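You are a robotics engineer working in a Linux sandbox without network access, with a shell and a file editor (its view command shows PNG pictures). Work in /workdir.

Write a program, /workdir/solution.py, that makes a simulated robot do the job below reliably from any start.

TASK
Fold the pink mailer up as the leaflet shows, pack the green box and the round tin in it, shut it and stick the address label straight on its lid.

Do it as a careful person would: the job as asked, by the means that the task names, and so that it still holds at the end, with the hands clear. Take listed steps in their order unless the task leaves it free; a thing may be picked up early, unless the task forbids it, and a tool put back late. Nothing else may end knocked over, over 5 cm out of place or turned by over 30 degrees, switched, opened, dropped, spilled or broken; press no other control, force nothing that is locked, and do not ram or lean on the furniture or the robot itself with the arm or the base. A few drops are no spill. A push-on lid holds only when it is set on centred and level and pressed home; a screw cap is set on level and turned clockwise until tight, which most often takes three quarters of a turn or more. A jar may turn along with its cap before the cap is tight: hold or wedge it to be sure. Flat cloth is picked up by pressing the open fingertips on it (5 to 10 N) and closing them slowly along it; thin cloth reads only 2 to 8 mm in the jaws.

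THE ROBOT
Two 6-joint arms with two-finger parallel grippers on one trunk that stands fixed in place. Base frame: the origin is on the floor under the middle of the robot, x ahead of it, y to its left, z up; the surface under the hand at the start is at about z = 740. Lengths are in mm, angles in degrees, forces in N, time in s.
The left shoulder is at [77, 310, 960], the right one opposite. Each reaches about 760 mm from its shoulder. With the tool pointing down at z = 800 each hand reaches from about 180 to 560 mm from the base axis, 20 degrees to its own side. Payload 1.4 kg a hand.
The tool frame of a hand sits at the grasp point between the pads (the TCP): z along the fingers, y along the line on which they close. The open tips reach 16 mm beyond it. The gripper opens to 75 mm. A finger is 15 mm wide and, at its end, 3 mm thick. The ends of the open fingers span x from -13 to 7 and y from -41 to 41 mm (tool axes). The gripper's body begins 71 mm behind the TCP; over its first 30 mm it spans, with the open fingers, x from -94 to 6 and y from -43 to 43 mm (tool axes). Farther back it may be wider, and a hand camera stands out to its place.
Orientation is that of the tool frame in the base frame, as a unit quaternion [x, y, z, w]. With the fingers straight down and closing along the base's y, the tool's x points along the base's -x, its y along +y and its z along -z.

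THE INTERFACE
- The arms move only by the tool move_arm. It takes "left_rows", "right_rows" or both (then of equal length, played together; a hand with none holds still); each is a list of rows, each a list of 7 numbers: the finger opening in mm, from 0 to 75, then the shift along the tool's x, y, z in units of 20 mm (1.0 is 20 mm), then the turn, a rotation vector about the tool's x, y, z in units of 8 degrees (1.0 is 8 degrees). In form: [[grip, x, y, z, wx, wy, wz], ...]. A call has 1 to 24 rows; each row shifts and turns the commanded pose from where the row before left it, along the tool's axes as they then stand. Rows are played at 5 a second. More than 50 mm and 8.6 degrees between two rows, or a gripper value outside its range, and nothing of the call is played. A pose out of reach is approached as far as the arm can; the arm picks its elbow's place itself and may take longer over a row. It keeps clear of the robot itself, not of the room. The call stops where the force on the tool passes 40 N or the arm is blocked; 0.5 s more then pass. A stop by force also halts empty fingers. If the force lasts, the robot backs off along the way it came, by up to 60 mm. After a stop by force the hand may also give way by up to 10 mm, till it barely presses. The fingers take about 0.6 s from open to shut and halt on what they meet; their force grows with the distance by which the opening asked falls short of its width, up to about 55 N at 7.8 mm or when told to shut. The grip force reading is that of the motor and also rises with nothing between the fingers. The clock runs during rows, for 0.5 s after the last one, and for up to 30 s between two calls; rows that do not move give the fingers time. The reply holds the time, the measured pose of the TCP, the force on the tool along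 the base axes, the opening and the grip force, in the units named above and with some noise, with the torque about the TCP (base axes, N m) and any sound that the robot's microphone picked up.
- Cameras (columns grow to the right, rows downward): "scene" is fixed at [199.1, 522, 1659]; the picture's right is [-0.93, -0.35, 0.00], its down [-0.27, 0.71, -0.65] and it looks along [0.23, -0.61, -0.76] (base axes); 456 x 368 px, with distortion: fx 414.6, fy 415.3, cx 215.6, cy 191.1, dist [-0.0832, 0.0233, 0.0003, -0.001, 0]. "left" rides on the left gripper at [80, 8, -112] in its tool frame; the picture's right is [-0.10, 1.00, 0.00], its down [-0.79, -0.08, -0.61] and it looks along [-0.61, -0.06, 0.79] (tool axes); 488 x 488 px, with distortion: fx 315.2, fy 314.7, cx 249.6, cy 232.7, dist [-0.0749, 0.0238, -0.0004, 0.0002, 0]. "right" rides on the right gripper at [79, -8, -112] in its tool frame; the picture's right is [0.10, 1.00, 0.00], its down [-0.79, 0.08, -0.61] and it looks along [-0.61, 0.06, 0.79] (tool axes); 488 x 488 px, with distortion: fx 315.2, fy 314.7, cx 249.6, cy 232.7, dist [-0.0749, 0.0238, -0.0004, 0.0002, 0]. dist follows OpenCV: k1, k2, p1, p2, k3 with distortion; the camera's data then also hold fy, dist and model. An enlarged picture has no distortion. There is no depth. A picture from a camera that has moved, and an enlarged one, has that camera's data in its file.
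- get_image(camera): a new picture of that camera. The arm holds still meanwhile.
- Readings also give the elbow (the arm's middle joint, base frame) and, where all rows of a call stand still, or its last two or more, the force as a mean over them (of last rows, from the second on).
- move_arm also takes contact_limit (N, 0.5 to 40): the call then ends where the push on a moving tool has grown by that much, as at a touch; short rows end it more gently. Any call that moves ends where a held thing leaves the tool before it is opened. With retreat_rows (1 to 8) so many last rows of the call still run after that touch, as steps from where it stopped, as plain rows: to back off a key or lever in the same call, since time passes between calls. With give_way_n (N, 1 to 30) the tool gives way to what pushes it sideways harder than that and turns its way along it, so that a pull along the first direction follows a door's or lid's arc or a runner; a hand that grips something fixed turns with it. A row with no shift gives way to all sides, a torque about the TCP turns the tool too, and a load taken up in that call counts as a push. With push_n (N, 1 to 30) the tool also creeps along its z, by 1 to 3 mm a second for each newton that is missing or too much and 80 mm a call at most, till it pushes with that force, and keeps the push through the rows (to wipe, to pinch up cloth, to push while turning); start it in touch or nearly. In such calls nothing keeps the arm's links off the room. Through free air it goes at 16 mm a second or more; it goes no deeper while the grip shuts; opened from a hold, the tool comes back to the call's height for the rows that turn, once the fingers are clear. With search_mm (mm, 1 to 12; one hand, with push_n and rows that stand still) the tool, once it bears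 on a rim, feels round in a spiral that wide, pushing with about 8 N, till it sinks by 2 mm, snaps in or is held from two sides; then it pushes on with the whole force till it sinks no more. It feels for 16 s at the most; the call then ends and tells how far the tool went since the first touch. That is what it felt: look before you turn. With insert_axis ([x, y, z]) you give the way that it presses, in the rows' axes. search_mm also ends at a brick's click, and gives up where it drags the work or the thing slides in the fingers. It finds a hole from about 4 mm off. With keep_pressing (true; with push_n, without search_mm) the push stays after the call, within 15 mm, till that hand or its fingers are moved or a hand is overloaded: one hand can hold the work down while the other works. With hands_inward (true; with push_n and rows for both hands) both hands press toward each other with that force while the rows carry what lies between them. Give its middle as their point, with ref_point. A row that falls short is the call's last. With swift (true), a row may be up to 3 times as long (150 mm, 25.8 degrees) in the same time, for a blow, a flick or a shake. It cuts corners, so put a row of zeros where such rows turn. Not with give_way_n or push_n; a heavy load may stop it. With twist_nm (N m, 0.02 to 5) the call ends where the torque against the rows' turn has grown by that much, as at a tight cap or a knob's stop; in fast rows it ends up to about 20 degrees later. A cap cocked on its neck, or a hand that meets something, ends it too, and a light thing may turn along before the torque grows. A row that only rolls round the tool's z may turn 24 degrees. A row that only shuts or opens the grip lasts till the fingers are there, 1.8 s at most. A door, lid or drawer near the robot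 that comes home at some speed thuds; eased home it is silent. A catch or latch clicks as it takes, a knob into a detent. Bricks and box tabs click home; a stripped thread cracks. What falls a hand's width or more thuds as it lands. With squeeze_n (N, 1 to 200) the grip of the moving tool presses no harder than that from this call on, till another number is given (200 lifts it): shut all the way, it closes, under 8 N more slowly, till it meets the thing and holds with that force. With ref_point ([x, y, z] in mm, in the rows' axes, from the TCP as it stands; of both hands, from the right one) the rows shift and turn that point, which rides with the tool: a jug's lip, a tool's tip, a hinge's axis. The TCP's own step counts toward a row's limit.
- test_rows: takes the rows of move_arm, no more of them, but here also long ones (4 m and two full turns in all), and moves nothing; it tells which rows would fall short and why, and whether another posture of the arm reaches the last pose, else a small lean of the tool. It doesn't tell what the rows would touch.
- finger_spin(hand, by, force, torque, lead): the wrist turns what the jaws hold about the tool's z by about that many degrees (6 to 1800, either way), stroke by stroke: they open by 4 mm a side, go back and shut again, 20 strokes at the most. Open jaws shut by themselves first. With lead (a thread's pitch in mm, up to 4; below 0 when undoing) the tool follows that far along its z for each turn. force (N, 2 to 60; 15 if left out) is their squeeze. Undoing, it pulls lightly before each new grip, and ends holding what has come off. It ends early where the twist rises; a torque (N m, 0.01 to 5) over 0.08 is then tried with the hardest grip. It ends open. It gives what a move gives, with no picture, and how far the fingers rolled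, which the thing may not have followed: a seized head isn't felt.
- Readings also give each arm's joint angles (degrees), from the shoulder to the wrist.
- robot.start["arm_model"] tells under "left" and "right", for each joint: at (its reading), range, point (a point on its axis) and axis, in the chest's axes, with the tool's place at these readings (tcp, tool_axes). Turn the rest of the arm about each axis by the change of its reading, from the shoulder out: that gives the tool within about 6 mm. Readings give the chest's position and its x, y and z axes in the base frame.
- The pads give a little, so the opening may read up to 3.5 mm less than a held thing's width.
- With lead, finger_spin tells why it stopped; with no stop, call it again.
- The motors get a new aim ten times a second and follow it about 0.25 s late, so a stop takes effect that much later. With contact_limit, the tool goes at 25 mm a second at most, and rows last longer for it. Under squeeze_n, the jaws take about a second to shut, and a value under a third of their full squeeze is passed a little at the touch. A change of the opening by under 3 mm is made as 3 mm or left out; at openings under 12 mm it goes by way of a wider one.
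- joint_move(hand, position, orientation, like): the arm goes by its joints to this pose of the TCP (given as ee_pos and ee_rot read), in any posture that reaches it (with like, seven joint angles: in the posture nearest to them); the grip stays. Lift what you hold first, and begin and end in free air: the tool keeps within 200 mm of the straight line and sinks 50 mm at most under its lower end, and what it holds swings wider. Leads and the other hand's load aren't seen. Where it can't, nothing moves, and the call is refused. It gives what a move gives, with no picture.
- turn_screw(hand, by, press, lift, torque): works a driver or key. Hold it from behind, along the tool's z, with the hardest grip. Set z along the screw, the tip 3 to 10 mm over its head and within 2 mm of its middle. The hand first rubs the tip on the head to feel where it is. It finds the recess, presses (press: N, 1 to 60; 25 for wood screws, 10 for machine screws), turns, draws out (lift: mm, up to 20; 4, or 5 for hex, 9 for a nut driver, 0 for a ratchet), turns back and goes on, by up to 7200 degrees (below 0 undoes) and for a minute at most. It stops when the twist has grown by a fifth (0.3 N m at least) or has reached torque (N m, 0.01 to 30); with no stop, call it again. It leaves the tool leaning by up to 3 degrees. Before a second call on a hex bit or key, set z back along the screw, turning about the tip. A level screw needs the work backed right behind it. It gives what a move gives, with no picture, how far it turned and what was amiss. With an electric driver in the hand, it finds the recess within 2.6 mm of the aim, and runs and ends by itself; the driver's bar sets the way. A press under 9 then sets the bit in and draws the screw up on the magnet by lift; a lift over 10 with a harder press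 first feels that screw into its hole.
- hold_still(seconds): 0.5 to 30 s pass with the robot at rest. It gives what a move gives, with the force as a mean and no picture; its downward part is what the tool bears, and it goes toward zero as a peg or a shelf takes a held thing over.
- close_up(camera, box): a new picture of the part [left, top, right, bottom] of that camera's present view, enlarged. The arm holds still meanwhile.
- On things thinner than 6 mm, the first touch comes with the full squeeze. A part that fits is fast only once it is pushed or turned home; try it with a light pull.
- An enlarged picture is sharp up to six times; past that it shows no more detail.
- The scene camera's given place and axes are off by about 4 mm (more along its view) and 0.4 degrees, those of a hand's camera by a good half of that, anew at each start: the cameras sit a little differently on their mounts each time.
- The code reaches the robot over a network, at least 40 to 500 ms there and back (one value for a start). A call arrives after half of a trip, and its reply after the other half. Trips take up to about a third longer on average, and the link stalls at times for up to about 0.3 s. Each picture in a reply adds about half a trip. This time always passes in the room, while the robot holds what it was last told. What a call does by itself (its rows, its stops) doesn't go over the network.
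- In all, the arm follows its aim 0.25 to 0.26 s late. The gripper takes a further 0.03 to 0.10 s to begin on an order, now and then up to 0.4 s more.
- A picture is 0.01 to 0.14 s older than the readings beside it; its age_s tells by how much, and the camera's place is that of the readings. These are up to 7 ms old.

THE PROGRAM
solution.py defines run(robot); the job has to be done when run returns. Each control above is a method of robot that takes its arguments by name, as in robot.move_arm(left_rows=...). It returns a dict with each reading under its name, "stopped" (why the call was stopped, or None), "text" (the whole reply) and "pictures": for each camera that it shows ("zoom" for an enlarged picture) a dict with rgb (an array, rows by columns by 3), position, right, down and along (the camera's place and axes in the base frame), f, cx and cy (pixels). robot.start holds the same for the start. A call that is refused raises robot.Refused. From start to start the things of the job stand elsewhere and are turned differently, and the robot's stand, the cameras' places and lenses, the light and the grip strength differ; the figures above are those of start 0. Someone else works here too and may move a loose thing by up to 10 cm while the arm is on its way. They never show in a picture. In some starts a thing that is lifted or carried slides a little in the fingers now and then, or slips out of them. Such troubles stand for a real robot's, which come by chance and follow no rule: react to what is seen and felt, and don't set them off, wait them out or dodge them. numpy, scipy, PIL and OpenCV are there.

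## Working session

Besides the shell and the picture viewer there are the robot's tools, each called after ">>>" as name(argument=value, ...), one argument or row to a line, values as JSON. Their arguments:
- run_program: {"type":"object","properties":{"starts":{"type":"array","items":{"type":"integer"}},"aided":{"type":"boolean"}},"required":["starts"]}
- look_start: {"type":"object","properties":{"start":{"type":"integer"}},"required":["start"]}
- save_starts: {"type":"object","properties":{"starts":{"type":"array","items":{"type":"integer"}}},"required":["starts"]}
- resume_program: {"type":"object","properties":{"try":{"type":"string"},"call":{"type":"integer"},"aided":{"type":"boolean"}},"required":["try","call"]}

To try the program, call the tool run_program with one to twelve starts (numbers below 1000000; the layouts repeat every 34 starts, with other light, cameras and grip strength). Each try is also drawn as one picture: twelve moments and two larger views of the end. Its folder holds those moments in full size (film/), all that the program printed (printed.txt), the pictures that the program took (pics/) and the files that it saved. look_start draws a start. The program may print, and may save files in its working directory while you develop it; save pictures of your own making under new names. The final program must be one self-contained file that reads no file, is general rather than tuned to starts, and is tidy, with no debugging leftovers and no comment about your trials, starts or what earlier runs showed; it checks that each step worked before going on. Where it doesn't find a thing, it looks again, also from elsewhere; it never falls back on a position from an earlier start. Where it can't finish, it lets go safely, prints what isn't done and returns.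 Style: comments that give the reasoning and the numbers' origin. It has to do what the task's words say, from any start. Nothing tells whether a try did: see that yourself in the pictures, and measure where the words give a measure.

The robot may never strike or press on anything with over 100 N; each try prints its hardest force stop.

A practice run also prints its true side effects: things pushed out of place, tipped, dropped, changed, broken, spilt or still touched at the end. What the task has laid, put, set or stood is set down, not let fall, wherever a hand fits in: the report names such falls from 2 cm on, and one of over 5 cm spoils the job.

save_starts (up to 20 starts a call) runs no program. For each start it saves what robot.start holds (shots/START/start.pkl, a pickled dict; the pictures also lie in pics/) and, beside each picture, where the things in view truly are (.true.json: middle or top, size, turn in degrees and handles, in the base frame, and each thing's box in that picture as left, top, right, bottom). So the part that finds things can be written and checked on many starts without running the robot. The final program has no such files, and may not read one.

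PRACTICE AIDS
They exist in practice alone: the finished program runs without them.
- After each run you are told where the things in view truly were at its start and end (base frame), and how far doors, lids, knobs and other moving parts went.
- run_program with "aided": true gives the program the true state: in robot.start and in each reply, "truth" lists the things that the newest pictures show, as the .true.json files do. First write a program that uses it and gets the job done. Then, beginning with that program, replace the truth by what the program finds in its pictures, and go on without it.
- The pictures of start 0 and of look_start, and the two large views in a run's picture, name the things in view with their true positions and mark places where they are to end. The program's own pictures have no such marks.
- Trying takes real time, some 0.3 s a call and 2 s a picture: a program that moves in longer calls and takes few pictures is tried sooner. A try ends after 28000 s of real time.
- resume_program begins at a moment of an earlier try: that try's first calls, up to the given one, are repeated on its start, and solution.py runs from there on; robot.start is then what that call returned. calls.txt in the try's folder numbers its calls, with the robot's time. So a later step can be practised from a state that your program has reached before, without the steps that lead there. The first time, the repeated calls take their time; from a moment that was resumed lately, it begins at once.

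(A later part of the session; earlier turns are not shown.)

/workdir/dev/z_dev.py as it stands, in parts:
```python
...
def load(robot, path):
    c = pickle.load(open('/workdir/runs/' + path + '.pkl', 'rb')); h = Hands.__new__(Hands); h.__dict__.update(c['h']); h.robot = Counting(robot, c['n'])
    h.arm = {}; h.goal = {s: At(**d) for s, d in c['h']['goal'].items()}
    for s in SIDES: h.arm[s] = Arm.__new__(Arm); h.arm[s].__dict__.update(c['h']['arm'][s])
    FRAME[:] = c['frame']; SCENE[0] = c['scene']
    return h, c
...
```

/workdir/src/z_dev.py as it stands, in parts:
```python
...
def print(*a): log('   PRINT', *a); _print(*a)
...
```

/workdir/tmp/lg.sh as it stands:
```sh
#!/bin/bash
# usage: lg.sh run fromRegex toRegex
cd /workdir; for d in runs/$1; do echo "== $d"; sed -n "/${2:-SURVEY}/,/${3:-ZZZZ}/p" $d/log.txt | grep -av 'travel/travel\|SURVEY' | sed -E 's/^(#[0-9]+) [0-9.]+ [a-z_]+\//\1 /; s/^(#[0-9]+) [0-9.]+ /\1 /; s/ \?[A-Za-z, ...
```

```bash
cd /workdir && W=190 tmp/lg.sh '106*336' 'ck8 ' 'ck9 ' | head -40; W=190 tmp/lg.sh '106*325' 'ck2 ' 'ck3 ' | head -40
```

```text
== runs/106_start336
#382 ===== ck8 @380 packing the green box
 PLAN [366.3 -21.1 2.7] -> [366.3 -21.1 2.7] cost 0 () 0.0s
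#386 LOOK l sup 0.86 err [0 -1 1] {} moved [2 1 0] true [367.9 -19.6 2.5] tilt 0 lid=-1 tuck=-1 Lo=90 Lt=82 Li=98 Lw=-16 Rfe=90 Ro=90 Rt=81 Ri=98 | 0.1s
 INSIDE green box False
#390 FIND green box [481.6 104.4 749 ] -80.8 0.87 true [484 104.4 -81.5 749 ]
 GRIP green box [0 0 -10] (np.float64(0.0), np.float64(74.68502163152766))
#394 FIND green box [481.8 105.1 749 ] -80.8 0.75 true [484 104.4 -81.5 749 ]
 SLIDE green box [481.8 105.1 756 ] [-166.8 94.9 0 ] [0.3 -0.8 -10 ]
#396 slide L2 at [120.6 119.5 23.8] d [-1 1.4 -2.2] r [0.3 0.4 0.1] F [-1.8 1.5 0.4] w 22.0 
#397 slide L4 at [120.6 117.8 18.5] d [-1 -0.3 2.5] r [0.1 0.5 0.1] F [2.3 -1.1 6.1] w 22.0 
#398 slide L15 at [-27.4 217.3 20.5] d [18.4 -10.1 4.5] r [-2.2 -3.3 -0.2] F [4.2 -3.7 4 ] w 22.0 
#399 slide L4 at [-23.2 217 72.1] d [4.1 -0.3 1.6] r [-0.1 -0.5 0.1] F [1.3 0.4 -2.3] w 22.0 
#401 FIND green box [327 193.8 749 ] -82.3 1.0 true [327.8 194.7 -82.5 749 ]
 GRIP green box [0 0 -10] (np.float64(0.0), np.float64(0.0))
 GRIP green box [0 0 -10] (np.float64(0.0), np.float64(0.0))
 ! stopped in row 5 (left hand): the force on the tool passed its limit at 52 N 
#404 pick_up L5 at [-39.9 227.5 78.5] d [-12.4 11.4 74.5] r [-0.4 3.6 -0.1] F [1.2 1.3 1.5] w 67.0 stopped in row 5 (left hand): the force on the tool passed its limit at 52 N 
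 PRINT packing the green box: stopped in row 5 (left hand): the force on the tool passed its limit at 52 N 
#408 LOOK l sup 0.78 err [0 -1 0] {lid: 7, tuck: -9, Lw: 13} moved [-41 -1 34] true [326.9 -21.3 37.5] tilt 0 B=91 tuck=-1 Lfe=90 Lbe=90 Lo=90 Lt=82 Li=97 Lw=-12 Rfe=90 Rt=81 | 1.3s
 PLAN [326.9 -22 37.6] -> [326.9 -22 37.6] cost 10 () 0.0s
#411 LOOK l sup 0.91 err [-2 -2 0] {} moved [0 1 0] true [326.9 -21.3 37.5] tilt 0 tuck=-1 Lbe=90 Lo=90 Lt=82 Lw=-12 Rfe=90 Ro=90 Rt=81 | 0.1s
 INSIDE green box False
#413 FIND green box [327.7 195 749 ] -81.7 0.86 true [327.8 194.7 -82.5 749 ]
 GRIP green box [0 0 -10] (np.float64(0.0), np.float64(1.2478325380796138))
 GRIP green box [0 0 -10] (np.float64(0.0), np.float64(1.2478325380796138))
 GRIP green box [0 0 -10] (np.float64(0.0), np.float64(1.2478325380796138))
#416 pick_up L5 at [135.1 173.6 1.7] d [0.2 2.4 -2.3] r [0.5 0.7 0.5] F [-0.5 0 0.7] w 67.0 
#417 grasp L4 at [135.3 172 1.3] d [0.4 0.8 -2.7] r [0.1 0.1 0.2] F [0.3 1 0.1] w 41.2 g 13 
#418 pick_up L3 at [135.5 171.2 72.8] d [0.6 0 -1.2] r [0.1 0.2 0.1] F [-2.2 4.1 -0.9] w 41.2 g 14 
#420 put_in L7 at [2.8 1.1 7 ] d [0.8 1.1 0 ] r [0.2 0.1 0.1] F [0.5 0 0.1] w 41.2 g 13 
#421 put_in L5 at [2 1.4 30.9] d [0 1.4 -1.1] r [0.1 -0.2 0 ] F [1.6 6.3 -1.4] w 56.2 
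#422 put_in L4 at [-27.7 2.8 9.7] d [0.3 2.8 -0.3] r [0 -0.1 0.1] F [0.2 -0.8 1.9] w 0.0 
#423 put_in L3 at [9.7 -1.8 11.9] d [6.7 -1.8 1.9] r [0 -1.4 0.1] F [-0.8 -5.7 -0.7] w 0.0 
#424 put_in L6 at [-9.5 -2.3 101 ] d [0.5 -2.3 1 ] r [0 0.1 0 ] F [0 0.9 -2.1] w 0.0 
#427 LOOK l sup 0.91 err [0 -2 0] {} moved [1 2 0] true [325.9 -21.3 37.5] tilt 0 tuck=-1 Lbe=90 Lo=90 Lt=82 Li=97 Lw=-12 Rfe=90 Ro=90 Rt=81 | 0.1s
 INSIDE green box False
 PRINT packing the green box: the green box does not show in the mailer
#430 LOOK l sup 0.80 err [1 -1 1] {tuck: 11} moved [0 2 0] true [325.9 -21.3 37.5] tilt 0 tuck=-1 Lfe=90 Lbe=90 Lo=90 Lt=82 Li=97 Lw=-12 Rfe=90 Rt=81 | 0.2s
 PLAN [327 -21.8 38.2] -> [327 -21.8 38.2] cost 10 () 0.0s
== runs/106_start325
#138 ===== ck2 @136 folding the left ears in
 PLAN [398.7 85.9 36.2] -> [320 45.5 0 ] cost 60 () 0.6s
 PLAN [398.7 85.9 36.2] -> [400 84.5 5 ] cost 3 ('green box', 'tin') 0.5s
#141 FIND green box [405.9 283.9 749 ] -2.2 0.83 true [405.7 280.2 176.4 749 ]
 SLIDE green box [405.9 283.9 756 ] [-115.9 91.1 0 ] [0.3 -0.8 -10 ]
#143 slide L2 at [122.1 157.6 24.1] d [-0.7 2.2 -1.9] r [0.3 0.2 0.1] F [0.1 -0.6 2.3] w 22.2 
#144 slide L4 at [122.2 157.1 19.2] d [-0.6 1.7 3.2] r [0.3 0 0.1] F [0.7 -1.5 9.5] w 22.1 
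#145 slide L12 at [98.1 292.1 20.9] d [17.2 -13 4.9] r [-2.7 -3.5 -0.7] F [1 -3.7 8.6] w 22.0 
#146 slide L4 at [98.3 291.7 70.6] d [0.2 -0.4 -0.4] r [-0.1 0 0.4] F [-0.1 -0.7 -2.8] w 22.2 
#148 FIND green box [306.9 375.2 749 ] -3.0 0.81 true [307.7 373.2 176.4 749 ]
 PLAN [398.7 85.9 36.2] -> [354 75 -12] cost 8 () 0.6s
#150 hold_front R4 at [-58.3 -44.2 38.5] d [0.5 0.8 1.4] r [0 -0.1 0.1] F [4.5 -2.2 0.7] w 29.8 
#151 hold_front R5 at [-65.1 -51.7 19.6] d [-9.8 -6.7 -17.7] r [-2.5 2.1 0 ] F [-2.3 -0.1 -0.4] w 0.0 
 PRINT folding the left ears in: the front wall is not in the jaws
#152 let_go R8 at [-56.3 -98.8 111.1] d [1 -0.2 -0.7] r [0 -0.3 0.2] F [-1.5 1.1 -1.3] w 36.0 
#156 LOOK l sup 0.44 err [-9 -2 1] {F: 14, Lo: 22, Ro: 40, Rt: 49} moved [12 -12 16] true [410.4 74.1 52.4] tilt 50 F=85 Lfe=-7 Lw=6 Rfe=-7 | 5.3s
#159 LOOK l sup 0.57 err [-9 -13 1] {F: 19, Lfe: 6, Lo: 8, Rfe: 7, Ro: 24} moved [12 -12 16] true [410.4 74.1 52.4] tilt 50 F=85 Lfe=-7 Rfe=-7 | 9.8s
#162 LOOK l sup 0.55 err [-10 -13 1] {F: 14, Lfe: 7, Ro: 17, Rt: 14} moved [12 -12 16] true [410.4 74.1 52.4] tilt 50 F=85 Lfe=-7 Lw=6 Rfe=-7 | 16.6s
 PLAN [400.2 61.1 53.2] -> [340 25.5 8 ] cost 475 () 0.7s
 PLAN [400.2 61.1 53.2] -> [340 25.5 8 ] cost 475 ('green box', 'tin') 0.5s
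 CHOSE 2 right [340 25.5 8 ] cost 475 4l:body9 rim -16
 ! left hand out of reach, approached as far as the arm can: row 1 (row 1: the arm would meet the robot's body; short by 12.0 mm and 0.0 degrees)
#166 hold_front L4 at [-53.7 43.9 35.2] d [1.5 -1.1 -2.2] r [0.2 -0.3 0.1] F [0.7 2.5 2 ] w 30.0 
#167 hold_front L5 at [-54.4 48.3 33.7] d [0.9 3.3 -3.6] r [0.6 0 -0.1] F [-0.3 0.3 5.7] w 2.3 g 59 
#168 shift L2 at [-55.8 43.5 39.7] d [-0.5 -1.5 0.3] r [-0.2 0.1 0.1] F [1.3 -2.4 0 ] w 2.3 g 59 
#169 shift L9 at [-19.7 62.8 40.2] d [35.6 17.8 0.8] r [3.3 -4.7 9.4] F [1.5 6.1 0.6] w 2.9 g 60 
#170 carry L2 at [-21 63.6 38.3] d [34.3 18.6 0.9] r [3.6 -5.3 8.8] F [3.3 8.3 10.1] w 3.0 g 59 
#171 let_go L8 at [-65.9 94.9 111.5] d [-8.6 -3.6 -0.3] r [-0.1 0.5 -2.5] F [-1 0.3 -2.3] w 35.9 
#175 hold_front R4 at [-55.2 -43 37.9] d [1.3 2 0.6] r [-0.1 0 -0.1] F [-2.7 -1.3 1.7] w 30.2 
#176 hold_front R5 at [-67 -59.6 22.6] d [-11.8 -14.6 -14.7] r [-3.7 2.5 -0.9] F [-0.6 -0.4 0 ] w 0.0 
 PRINT folding the left ears in: the front wall is not in the jaws
#177 let_go R8 at [-57.1 -97.9 113.2] d [0.2 0.6 1.4] r [0.1 0 -0.1] F [1 0.7 -2.9] w 36.0 
#181 LOOK l sup 0.33 err [2 -9 -5] {lid: 37, Lfe: -12, Lbe: 31, Lo: 5, Lw: 24} moved [20 37 18] true [360.3 62.6 26.4] tilt 0 F=77 tuck=1 Lfe=-6 Lw=6 Rfe=-7 | 5.2s
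#184 LOOK l sup 0.92 err [0 1 0] {} moved [20 37 18] true [360.3 62.6 26.4] tilt 0 F=77 B=70 tuck=1 Lfe=-6 Lw=6 Rfe=-7 | 6.1s
 PLAN [360 63.5 26.7] -> [360 63 -9] cost 4 () 0.6s
#187 hold_front R4 at [-63.2 -45.5 35.5] d [0.4 -0.5 -0.6] r [-0.1 -0.1 0 ] F [-5.2 -2.3 2.8] w 30.0 
#188 hold_front R5 at [-54.9 -47.1 35.7] d [0.4 -2.1 -1.7] r [-0.6 0 -0.3] F [-2.2 -0.7 5.2] w 2.6 g 59 
#189 shift R2 at [-53.8 -46.2 39 ] d [1.5 -1.2 -0.4] r [-0.1 -0.2 -0.1] F [2.4 0.8 -2.2] w 2.6 g 60 
#190 shift R8 at [-55.3 -46 38.3] d [-0.1 -1 -1.1] r [-0.2 -0.1 0 ] F [0 0.6 -0.1] w 2.6 g 58 
```

```bash
cd /workdir && W=200 tmp/lg.sh '106*325' 'ck1 ' 'ck2 ' | tail -14; ls runs/106_start325/ | head -80 | tr '\n' ' '; ls runs/106_start336/film | tr '\n' ' '; sed -n 400,406p runs/106_start336/calls.txt | cut -c1-900
```

```text
#122 raise_front L5 at [95.8 61.6 113.6] d [-0.4 -0.4 -0.1] r [-0.4 0.2 -0.1] F [-0.7 0.5 1.1] w 50.4 
#123 >> [382.5 84.4 28.4] tilt 13 F=1 B=78 tuck=1 Lw=6
#124 let_go L7 at [110 118.4 183 ] d [-0.4 -0.2 1.9] r [-0.3 0 -0.2] F [0.1 0.2 -1.6] w 50.4 
#126 hold_base L3 at [24.4 56 19 ] d [2.4 -2 1.8] r [-0.6 -0.3 0 ] F [-3.4 3 2.1] w 39.4 
#127 hold_base L11 at [23.7 57.5 3.2] d [1.7 -0.5 -0.1] r [0.1 0 0.7] F [1.2 -1.2 20 ] w 39.3 
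#128 >> [394.5 82.3 33.4] tilt 0 F=12 B=65 Lw=6
#129 raise_front R22 at [5.3 -30.6 31.2] d [12 4.4 2.4] r [0.6 -3.5 0.4] F [-13.9 0.5 5.2] w 36.0 
#130 >> [398.5 84.2 35.4] tilt 0 F=134 B=65 Lw=6
#131 raise_front R5 at [9.7 -30.9 25.7] d [16.4 4.1 -3.1] r [0.4 -4 0.6] F [2.5 0.9 9.7] w 36.1 
#133 >> [398.5 84.2 35.4] tilt 0 F=143 B=65 Lfe=-19 Lw=6 Rfe=-19
#134 raise_front R16 at [-49.8 -34.2 92.3] d [1.2 0.8 1.2] r [0 -0.3 -0.1] F [0.3 -0.2 -0.6] w 43.7 
#135 let_go L15 at [20.1 112.4 76.9] d [-1.9 0.8 -0.8] r [0.1 0.4 -0.1] F [-0.9 -1.4 -3.4] w 39.4 
#138 LOOK r sup 0.92 err [0 3 1] {tuck: -9} moved [8 -3 6] true [398.5 83.2 35.4] tilt 0 F=85 B=65 tuck=1 Lfe=-7 Lw=6 | 0.3s
#138 ===== ck2 @136 folding the left ears in
calls.txt ck0.npy ck0.pkl ck1.npy ck1.pkl ck10.npy ck10.pkl ck11.npy ck11.pkl ck12.npy ck12.pkl ck13.npy ck13.pkl ck14.npy ck14.pkl ck15.npy ck15.pkl ck2.npy ck2.pkl ck3.npy ck3.pkl ck4.npy ck4.pkl ck5.npy ck5.pkl ck6.npy ck6.pkl ck7.npy ck7.pkl ck8.npy ck8.pkl ck9.npy ck9.pkl film film.png held.pkl lags.pkl log.txt look0069.pkl look0072.pkl look0099.pkl look0112.pkl look0138.pkl look0156.pkl look0159.pkl look0162.pkl look0181.pkl look0184.pkl look0194.pkl look0203.pkl look0212.pkl look0223.pkl look0232.pkl look0241.pkl look0250.pkl look0257.pkl look0270.pkl look0275.pkl look0282.pkl look0299.pkl look0310.pkl look0323.pkl look0327.pkl look0339.pkl look0343.pkl look0377.pkl look0380.pkl look0394.pkl look0406.pkl look0412.pkl look0421.pkl look0426.pkl look0432.pkl look0441.pkl look0448.pkl look0460.pkl look0482.pkl look0493.pkl pics printed.txt 00_0s.png 01_65s.png 02_103s.png 03_174s.png 04_256s.png 05_319s.png 06_374s.png 07_480s.png 08_574s.png 09_640s.png 10_669s.png 11_687s.png 400 630.9 s move_arm
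401 631.0 s get_image
402 633.1 s move_arm
403 633.2 s get_image
404 634.7 s move_arm
405 636.3 s move_arm
406 637.1 s joint_move
```

```bash
cd /workdir && grep -a '^#40[0-6] ' runs/106_start336/log.txt | cut -c1-220; python3 - <<'E'
import pickle,numpy as np
np.set_printoptions(precision=1,suppress=True,linewidth=200)
for r in pickle.load(open('runs/106_start336/lags.pkl','rb')):
    if 398<=r[-1]<=406: print(r[-1],r[0],r[-2],'aim',r[1],'q',r[2],'last step',r[3])
E
sed -n '/^class Arm/,$p' src/a_core.py; grep -a '^#14[0-9] \|^#15[01] ' runs/106_start325/log.txt | cut -c1-170
```

```text
#400 630.9 travel/travel L6 at [-114.7  238.3  166.4] d [0.1 0.1 0.4] r [0.1 0.1 0. ] F [ 3.9 -0.8  1.5] 
#401 FIND green box [327.  193.8 749. ] -82.3 1.0 true [327.8 194.7 -82.5 749. ]
#402 633.1 travel/travel L7 at [-24.1 214.2  81.4] d [ 3.4 -1.9  7.4] r [-0.7 -0.7 -0.1] F [-2.5  3.   7. ] w 67.0 
#404 634.7 pack/pick_up L5 at [-39.9 227.5  78.5] d [-12.4  11.4  74.5] r [-0.4  3.6 -0.1] F [1.2 1.3 1.5] w 67.0 stopped in row 5 (left hand): the force on the tool passed its limit at 52 N (the readings are from after 
#405 636.3 travel/travel L5 at [-53.9 115.9 224.5] d [  0.4  -5.3 -11.7] r [-0.  -2.   0.4] F [-0.7  0.7 -3.1] 
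398 left slide aim [ 25.5  22.8 131.5  22.1  86.3 -47.2] q [ 25.3  21.5 129.9  19.9  86.6 -47.6] last step [-0.2 -2.2  3.4 -1.3 -0.  -0.2]
399 left slide aim [ 25.5  17.  121.5  36.8  87.  -47.3] q [ 25.2  17.1 120.9  36.8  87.1 -47.5] last step [-0.  -2.9 -1.9  4.8 -0.  -0. ]
400 left travel aim [ 26.2 -16.4 131.1  52.7  93.8  13. ] q [ 26.2 -16.2 130.9  52.9  93.9  13. ] last step [ 0.1 -5.6  1.6  2.7  1.1 10.1]
402 left travel aim [ 28.8  18.8 118.9  41.2  90.5 -56.4] q [ 28.6  17.7 118.2  42.   90.2 -56.7] last step [ 0.4  5.  -1.7 -1.6 -0.5 -9.9]
404 left pick_up aim [ 28.9  29.4 123.6  25.9  90.5 -56.4] q [ 26.9  17.6 119.4  45.   88.3 -58.5] last step [ 0.   2.2  0.5 -2.8 -0.   0. ]
405 left travel aim [ 39.    5.8  95.2  63.3  86.3 -18.3] q [ 40.5   5.1  98.8  58.8  88.2 -16.8] last step [ 2.4 -2.4 -4.8  3.7 -0.4  8. ]
class Arm:
    """One arm's kinematics: as the motors read it, and as it truly stands."""

    USED = [0, 1, 3, 4, 5, 6]  # the third of the seven listed joints does not move
    # The errors that calibration finds, with the spread expected of each: joint zeros (degrees),
    # sag (degrees per N m of gravity), play towards the side that gravity pulls to (degrees),
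    # the mount's tilt and shift, and the camera's turn and shift on the gripper.
    SPREAD = np.r_[[1.5] * 3, [3.5] * 3, 0.01, 0.06, 0.1, 0.15, 0.15, 0.01, [0.03] * 3, [0.1] * 3,
                   0.4, 0.5, 0.1, [10.0] * 3, [0.25] * 3, [2.0] * 3]
    USUAL = np.r_[[0.0] * 6, 0.0, 0.03, 0.05, 0.25, 0.2, 0.0, [0.0] * 3, [0.1] * 3,
                  0.0, -0.7, 0.0, [0.0] * 9]
    STIFFNESS = vec(80, 80, 80, 10, 10, 10)  # N m per radian, from the joints' lag under a push

    def __init__(self, start, side):
        model, chest = start["arm_model"][side], np.array(start["chest position"], float)
        self.at = np.array(model["at"])[self.USED]
        self.range = np.array(model["range"])[self.USED]
        self.points = np.array(model["point"])[self.USED] + chest
        self.axes = unit(np.array(model["axis"])[self.USED])
        self.tcp = np.array(model["tcp"]) + chest
        self.tool = Rotation.from_matrix(np.array(model["tool_axes"]).T).as_matrix()
        self.errors = self.USUAL.copy()
        # With the upper arm upright and the rest pointing ahead, the links' sizes can be read off.
        p, R, P, A = self.chain(vec(0, 0, 90, 0, 90, 0))
        wrist = vec(P[4, 0], P[4, 1], P[5, 2])
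        self.wrist = R.T @ (wrist - p)
        self.shoulder = P[1, 0] - P[0, 0], P[1, 2]
        self.links = norm(P[2] - P[1]), norm(P[3] - P[2]), wrist[0] - P[3, 0]
        self.bend = atand(P[3, 2] - P[2, 2], P[3, 0] - P[2, 0])
        self.sense = np.sign([A[0, 2], A[4, 2], A[5, 0]])

    def chain(self, q):
        """TCP, tool axes, and each joint's point and axis at the joint readings q."""
        steps = turn(self.axes * (q - self.at)[..., None])
        R, t, points, axes = np.eye(3), np.zeros(q.shape[:-1] + (3,)), [], []
        for k, (point, axis) in enumerate(zip(self.points, self.axes)):
            points.append(R @ point + t)
            R = R @ steps[..., k, :, :]
            axes.append(R @ axis)
            t = points[-1] - R @ point
        return R @ self.tcp + t, R @ self.tool, np.stack(points, -2), np.stack(axes, -2)

    def real(self, q, errors=None):
        """Like chain, with the calibrated errors. The links' masses are rough; calibration scales them."""
        e = self.errors if errors is None else errors
        p, R, P, A = self.chain(q)
        middles = np.concatenate([(P[..., :4, :] + P[..., 1:5, :]) / 2, P[..., 5:, :],
                                  (p + R @ vec(-38, 0, -100))[..., None, :]], -2)
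        borne = np.triu(np.ones((6, 6))) * 9.81e-3 * vec(0, 1.3, 1.0, 0.45, 0.4, 0.7)
        load = (A * cross(borne @ middles - P * borne.sum(1)[:, None], -UP)).sum(-1)
        p, R, P, A = self.chain(q + e[:6] + e[6:12] * load + e[12:18] * np.tanh(load / 0.05))
        Q = turn(e[18:21])
        t = self.points[0] + e[21:24] - Q @ self.points[0]
        return p @ Q.T + t, Q @ R, P @ Q.T + t, A @ Q.T

    def camera(self, q, mount, errors=None):
        """The true place and axes of the hand's camera, from its given ones in the tool's axes."""
        e = self.errors if errors is None else errors
        p, R = self.real(q, e)[:2]
        return p + apply(R, mount[0] + e[27:30]), R @ turn(e[24:27]) @ mount[1]

    def ideal(self, p, R):
        """Joint angles of the faultless arm, elbow up. A pose too far off gets an overstretched elbow."""
        upper, fore, hand = self.links
        wrist = p + R @ self.wrist - self.points[0] * [1, 1, 0]
        bearing = atand(wrist[..., 1], wrist[..., 0])
        L = rz(-bearing) @ R
        pitch, yaw = atand(L[..., 0, 2], L[..., 2, 2]) % 360, np.degrees(np.arcsin(L[..., 1, 2].clip(-1, 1)))
        x = apply(rz(-yaw) @ ry(90 - pitch), L[..., 0])
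        out = norm(wrist[..., :2]) - hand * sind(pitch) - self.shoulder[0]
        up = wrist[..., 2] - hand * cosd(pitch) - self.shoulder[1]
        cosine = (out ** 2 + up ** 2 - upper ** 2 - fore ** 2) / (2 * upper * fore)
        elbow = np.degrees(np.arccos(cosine.clip(-1, 1)))
        lift = atand(out, up) - atand(fore * sind(elbow), upper + fore * cosd(elbow))
        elbow = elbow + self.bend
        return np.stack([self.sense[0] * bearing, lift, elbow - 100 * (cosine - 1).clip(0),
                         wrap(pitch - lift - elbow), 90 + self.sense[1] * yaw,
                         self.sense[2] * atand(x[..., 1], -x[..., 2])], -1)

    def solve(self, tip, R, rounds=4):
        """Joint readings at which the fingertips truly have this pose."""
        q = wanted = self.ideal(tip - TIP * R[..., 2], R)
        for _ in range(rounds):
            q = q + wrap(wanted - self.ideal(*self.real(q)[:2])).clip(-12, 12)
        return np.where(wanted[..., 2:3] < self.bend + 8, wanted, q)

    def lead(self, q, push, twist=(0, 0, 0)):
        """The joints are springs: for a force at the fingertips the command must run ahead this far.
        The robot takes a hand that is 25 degrees behind its command for blocked, so 20 is the limit."""
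        p, R, P, A = self.chain(q)
        torque = apply(cross(A, (p + TIP * R[..., 2])[..., None, :] - P), push) + apply(A, twist)
        lead = np.degrees(torque / 1000 / self.STIFFNESS)
        return lead * 20 / np.maximum(norm(apply(inverse(A), lead)), 20)[..., None]

    def allowed(self, q):
        """The nearest joint angles that the arm can take."""
        return q.clip(np.maximum(self.range[:, 0] + 0.5, [-360, -360, self.bend + 6, -360, -360, -360]), self.range[:, 1] - 0.5)

    def nearest(self, q, tip):
        """Where a joint would pass its stop, the fingertips keep their place and give up their bearing."""
        for _ in range(4):
            q = self.allowed(q)
            p, R, P, A = self.real(q)
            p = p + TIP * R[..., 2]
            free = (self.allowed(q + 0.1) > q) & (self.allowed(q - 0.1) < q)
            J = np.radians(cross(A, p[..., None, :] - P)) * free[..., None]
            q = q + apply(J @ np.linalg.inv(inverse(J) @ J + np.eye(3)), tip - p).clip(-6, 6)
        return self.allowed(q)

    def margin(self, q):
        """Degrees left to the nearest joint stop; a nearly straight elbow counts as one."""
        stops = np.minimum(q - self.range[:, 0], self.range[:, 1] - q).min(-1)
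        return np.minimum(stops, (q[..., 2] - self.bend - 12) / 2)
#140 230.0 travel/travel L5 at [ 60.1 217.9 168.8] d [ 0.6 -2.4  2.8] r [-0.6 -0.5 -0.1] F [ 4.8 -2.1  0.6] 
#141 FIND green box [405.9 283.9 749. ] -2.2 0.83 true [405.7 280.2 176.4 749. ]
#142 232.3 travel/travel L5 at [124.2 155.7  54.7] d [ 1.4  0.4 -1.3] r [-0.3 -0.3  0.5] F [-7.2  4.3 -0.3] w 22.2 
#143 233.5 choose/slide L2 at [122.1 157.6  24.1] d [-0.7  2.2 -1.9] r [0.3 0.2 0.1] F [ 0.1 -0.6  2.3] w 22.2 
#144 235.0 choose/slide L4 at [122.2 157.1  19.2] d [-0.6  1.7  3.2] r [ 0.3 -0.   0.1] F [ 0.7 -1.5  9.5] w 22.1 
#145 238.1 choose/slide L12 at [ 98.1 292.1  20.9] d [ 17.2 -13.    4.9] r [-2.7 -3.5 -0.7] F [ 1.  -3.7  8.6] w 22.0 
#146 239.7 choose/slide L4 at [ 98.3 291.7  70.6] d [ 0.2 -0.4 -0.4] r [-0.1 -0.   0.4] F [-0.1 -0.7 -2.8] w 22.2 
#147 241.2 travel/travel L4 at [ 34.4 356.9 166.1] d [-1.5 -0.1  0.1] r [ 0.1 -0.1  0.2] F [ 2.9 -1.3 -0.3] 
#148 FIND green box [306.9 375.2 749. ] -3.0 0.81 true [307.7 373.2 176.4 749. ]
#149 244.6 travel/travel R7 at [-67.1 -95.2  90.6] d [-0.8  0.  -1.7] r [-0.1  0.3 -0.1] F [-8.1  3.1  1.2] w 29.8 
#150 246.1 carry/hold_front R4 at [-58.3 -44.2  38.5] d [0.5 0.8 1.4] r [-0.  -0.1  0.1] F [ 4.5 -2.2  0.7] w 29.8 
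#151 248.2 carry/hold_front R5 at [-65.1 -51.7  19.6] d [ -9.8  -6.7 -17.7] r [-2.5  2.1  0. ] F [-2.3 -0.1 -0.4] w 0.0 
```

```bash
cd /workdir && ls runs/106_start336/pics | grep -a '^\(39\|40\)' | tr '\n' ' '; python3 - <<'E'
import cv2,glob,numpy as np
d='runs/106_start336/'
fs=sorted(glob.glob(d+'pics/40[0-9]*.png'))[:3]+[d+'film/08_574s.png',d+'film/09_640s.png']
print(fs)
ims=[cv2.imread(f) for f in fs]
ims=[cv2.resize(i,(int(i.shape[1]*420/i.shape[0]),420)) for i in ims]
a=np.hstack(ims[:3]);b=np.hstack(ims[3:]);w=max(a.shape[1],b.shape[1])
pad=lambda x:np.pad(x,((0,0),(0,w-x.shape[1]),(0,0)))
cv2.imwrite('tmp/a.png',np.vstack([pad(a),pad(b)]))
E
```

```text
406_left.json 406_left.png 407_scene.json 407_scene.png ['runs/106_start336/pics/406_left.png', 'runs/106_start336/pics/407_scene.png', 'runs/106_start336/film/08_574s.png', 'runs/106_start336/film/09_640s.png']
```

View /workdir/tmp/a.png

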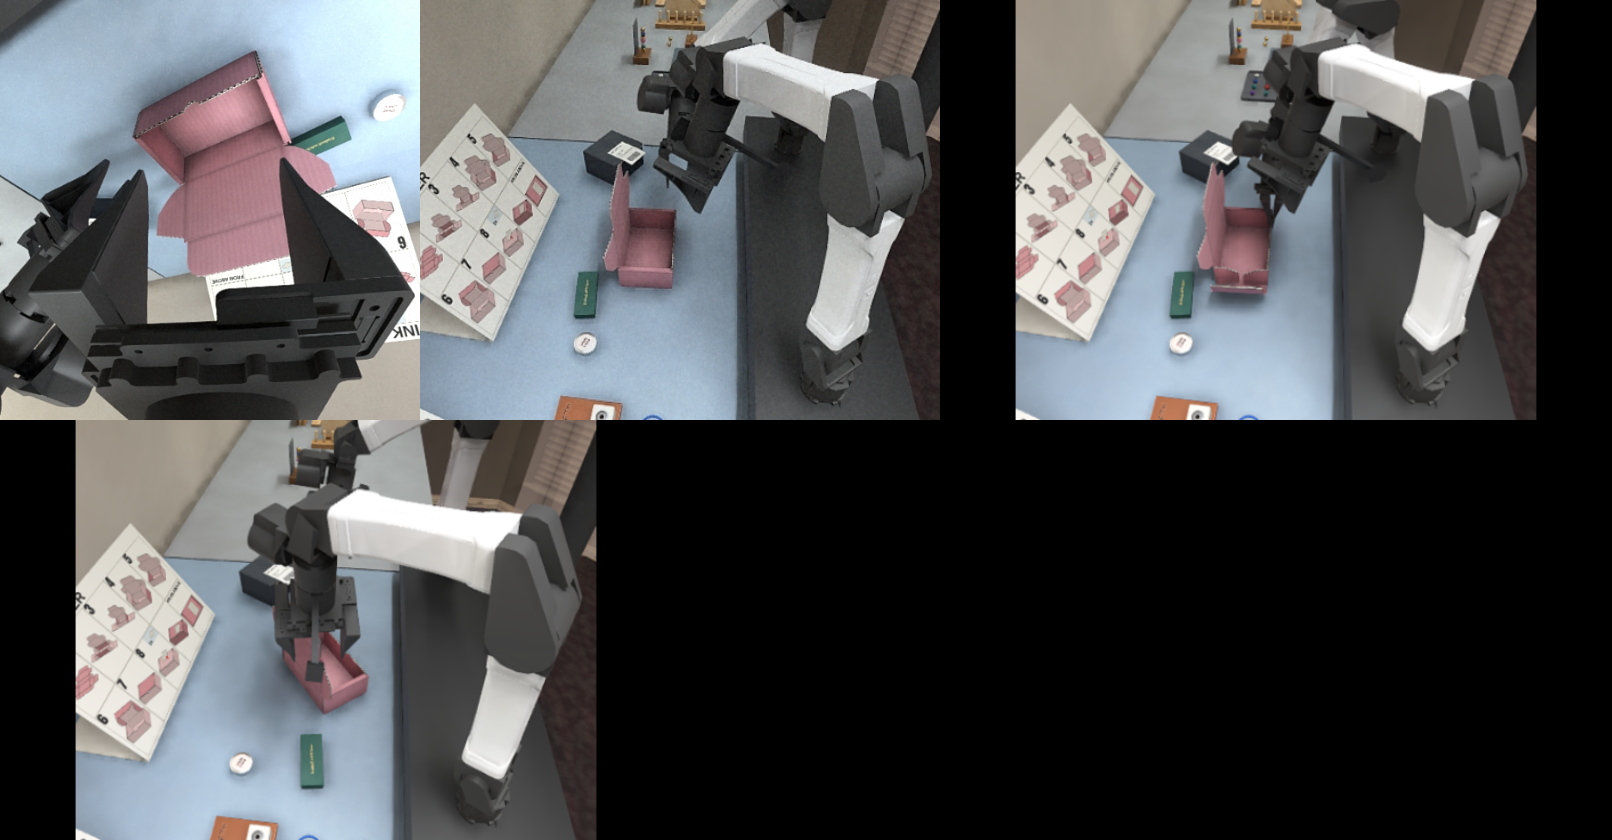

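```bash
cd /workdir && sed -n '/^def fit/,$p' src/d_see.py
```

```text
def fit(views, guess, loose=None, free=(8, 8, 0.3, 0.1, 0.1, 4), gates=(12, 9, 6, 4, 3, 2, 1.5)):
    """Moves the model until its edges lie on those in the pictures. `free` is how far the guess may
    be off (shift, then turn, along x, y, z), `loose` the same for named creases; edges are matched
    within the gates (mm). The result has `support`, the share of its visible edges that was found,
    `found`, their number, and `doubt`, the covariance of the pose and those creases."""
    loose = loose or {}
    prior = 1 / np.r_[free, list(loose.values())] ** 2
    moves = np.array([[name in panel.line for name in loose] for panel in PANELS.values()]).reshape(len(PANELS), -1)
    x, mailer = np.zeros(len(prior)), guess
    for gate in gates:
        normal, pull, misses, owners = np.diag(prior), -prior * x, [], []
        for view in views:
            points, ways, owner = mailer.edges(view.eye)
            keep = view.sees(points)
            points, ways, owner = points[keep], ways[keep], owner[keep]
            pixels = view.project(points)
            step = view.project(points + ways) - pixels
            scale, (border, border_ways) = norm(step), view.contour()
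            # Nearest in place and direction: a quarter turn counts like twice the gate.
            weight = 1.4 * gate * (np.median(scale) if len(scale) else 1)
            far, nearest = cKDTree(np.c_[border, weight * border_ways]).query(np.c_[pixels, weight * unit(step)])
            slope = np.stack([((view.project(points + d) - pixels) * border_ways[nearest]).sum(1) for d in np.eye(3)], -1)
            slope = np.maximum((slope * ways).sum(1), 0.3 * scale)
            miss = ((border[nearest] - pixels) * border_ways[nearest]).sum(1) / slope
            miss = np.where(far < 1.6 * gate * scale + 1.5, miss, 99)
            columns = [ways, np.radians(cross(points - mailer.origin, ways))]
            for k, name in enumerate(loose):
                R, t = mailer.frames[name]
                lever = cross(points - R @ PANELS[name].hinge - t, ways) @ (R @ PANELS[name].axis)
                columns.append(np.radians(lever * moves[owner, k])[:, None])
            J = np.hstack(columns)
            trust = np.maximum(1 - (miss / (1.6 * gate)) ** 2, 0) ** 2 / (0.7 + gate / 4) ** 2
            normal, pull = normal + (J.T * trust) @ J, pull + J.T @ (trust * miss)
            misses.append(miss)
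            owners.append(owner)
        x = x + np.linalg.solve(normal, pull)
        mailer = Mailer(guess.origin + x[:3], turn(x[3:6]) @ guess.R,
                        guess.folds | {name: guess.folds[name] + d for name, d in zip(loose, x[6:])})
    found, owners = np.abs(np.concatenate(misses)) < 1.6, np.concatenate(owners)
    mailer.found, mailer.support, mailer.doubt = found.sum(), found.sum() / max(len(found), 1), np.linalg.inv(normal)
    mailer.confirmed = {name for k, name in enumerate(PANELS) if found[owners == k].sum() >= max(5, 0.6 * (owners == k).sum())}
    return mailer


RANGES = {"back": (0, 110, 6), "lid": (-18, 100, 6), "tuck": (-10, 125, 10), "front": (0, 110, 7), "ear": (-50, 115, 10),
          "wing": (-20, 115, 10), "outer": (0, 90, 8), "top": (0, 90, 12), "inner": (0, 100, 12)}
SIDE_STATES = ((0, 0, 0), (20, 0, 0), (44, 24, 0), (44, 50, 0), (48, 52, 63), (68, 54, 70), (84, 56, 76))


def refold(views, mailer, confirmed, gains):
    """Tries each crease whose panel was not found where expected at all angles it may have. A change
    must be worth so many edge points as `gains` tells, so a panel that does not show is left as it is."""
    def agreement(state):
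        return sum(view.agreement(state) for view in views)

    def attempt(name, changes):
        nonlocal mailer, best
        score, state = max(((agreement(state), state) for state in map(mailer.folded, changes)), key=lambda pair: pair[0])
        if score > best + gains[name]:
            mailer, best = state, score

    best = agreement(mailer)
    for side in SIDES:
        names = [f"{side} {name}" for name in ("outer", "top", "inner")]
        if gains.get(names[2], np.inf) < np.inf and names[2] not in confirmed:
            attempt(names[0], [dict(zip(names, state)) for state in SIDE_STATES])
    for name, gain in gains.items():
        if gain < np.inf and (name.replace("top", "inner") not in confirmed or name == "back" and "lid" not in confirmed):
            first, last, step = RANGES[name.split()[-1]]
            attempt(name, [{name: angle} for angle in range(first, last + 1, step)])
            if name == "back":  # the wall alone, the lid keeping its direction
                attempt(name, [{"back": mailer.folds["back"] + d, "lid": mailer.folds["lid"] - d} for d in range(-30, 31, 6)])
    return mailer


def recognise(views, expected, tilt, gains):
    """The state of the mailer that explains the views best. The search starts close round the
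    expected one, and widens to a hand's breadth and more while too few edges are found.
    Only the creases named in `gains` may have changed."""
    def refine(guess, gates):
        loose = {name: 3 if name in ("lid", "tuck") else 6 for name in gains}
        return fit(views, guess, loose, (10, 10, tilt, tilt, tilt, 4), gates)

    results = []
    for places in (around(expected.place, 24, 6, 6, 3), expected.place[None], around(expected.place, 64, 8, 16, 4),
                   around(expected.place, 144, 12, 36, 6)):
        guess = search(views, expected, places)
        state = refine(guess, (9, 6, 4, 3, 2))
        for _ in range(3):
            # What was not found goes back to its expected angle, lest it stay on an edge that is not its own.
            kept = state.folded({name: guess.folds[name] for name in PANELS if not any(name in PANELS[k].line for k in state.confirmed)})
            guess = refold(views, kept, state.confirmed, gains)
            state = refine(guess, (6, 4, 3, 2, 1.5) if guess is not kept else (2, 1.5))
            if guess is kept:
                break
        results.append((sum(view.agreement(state) for view in views), len(results), state))
        if len(results) > 1 and max(results)[2].support > 0.75:
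            break
    return max(results)[2]
```

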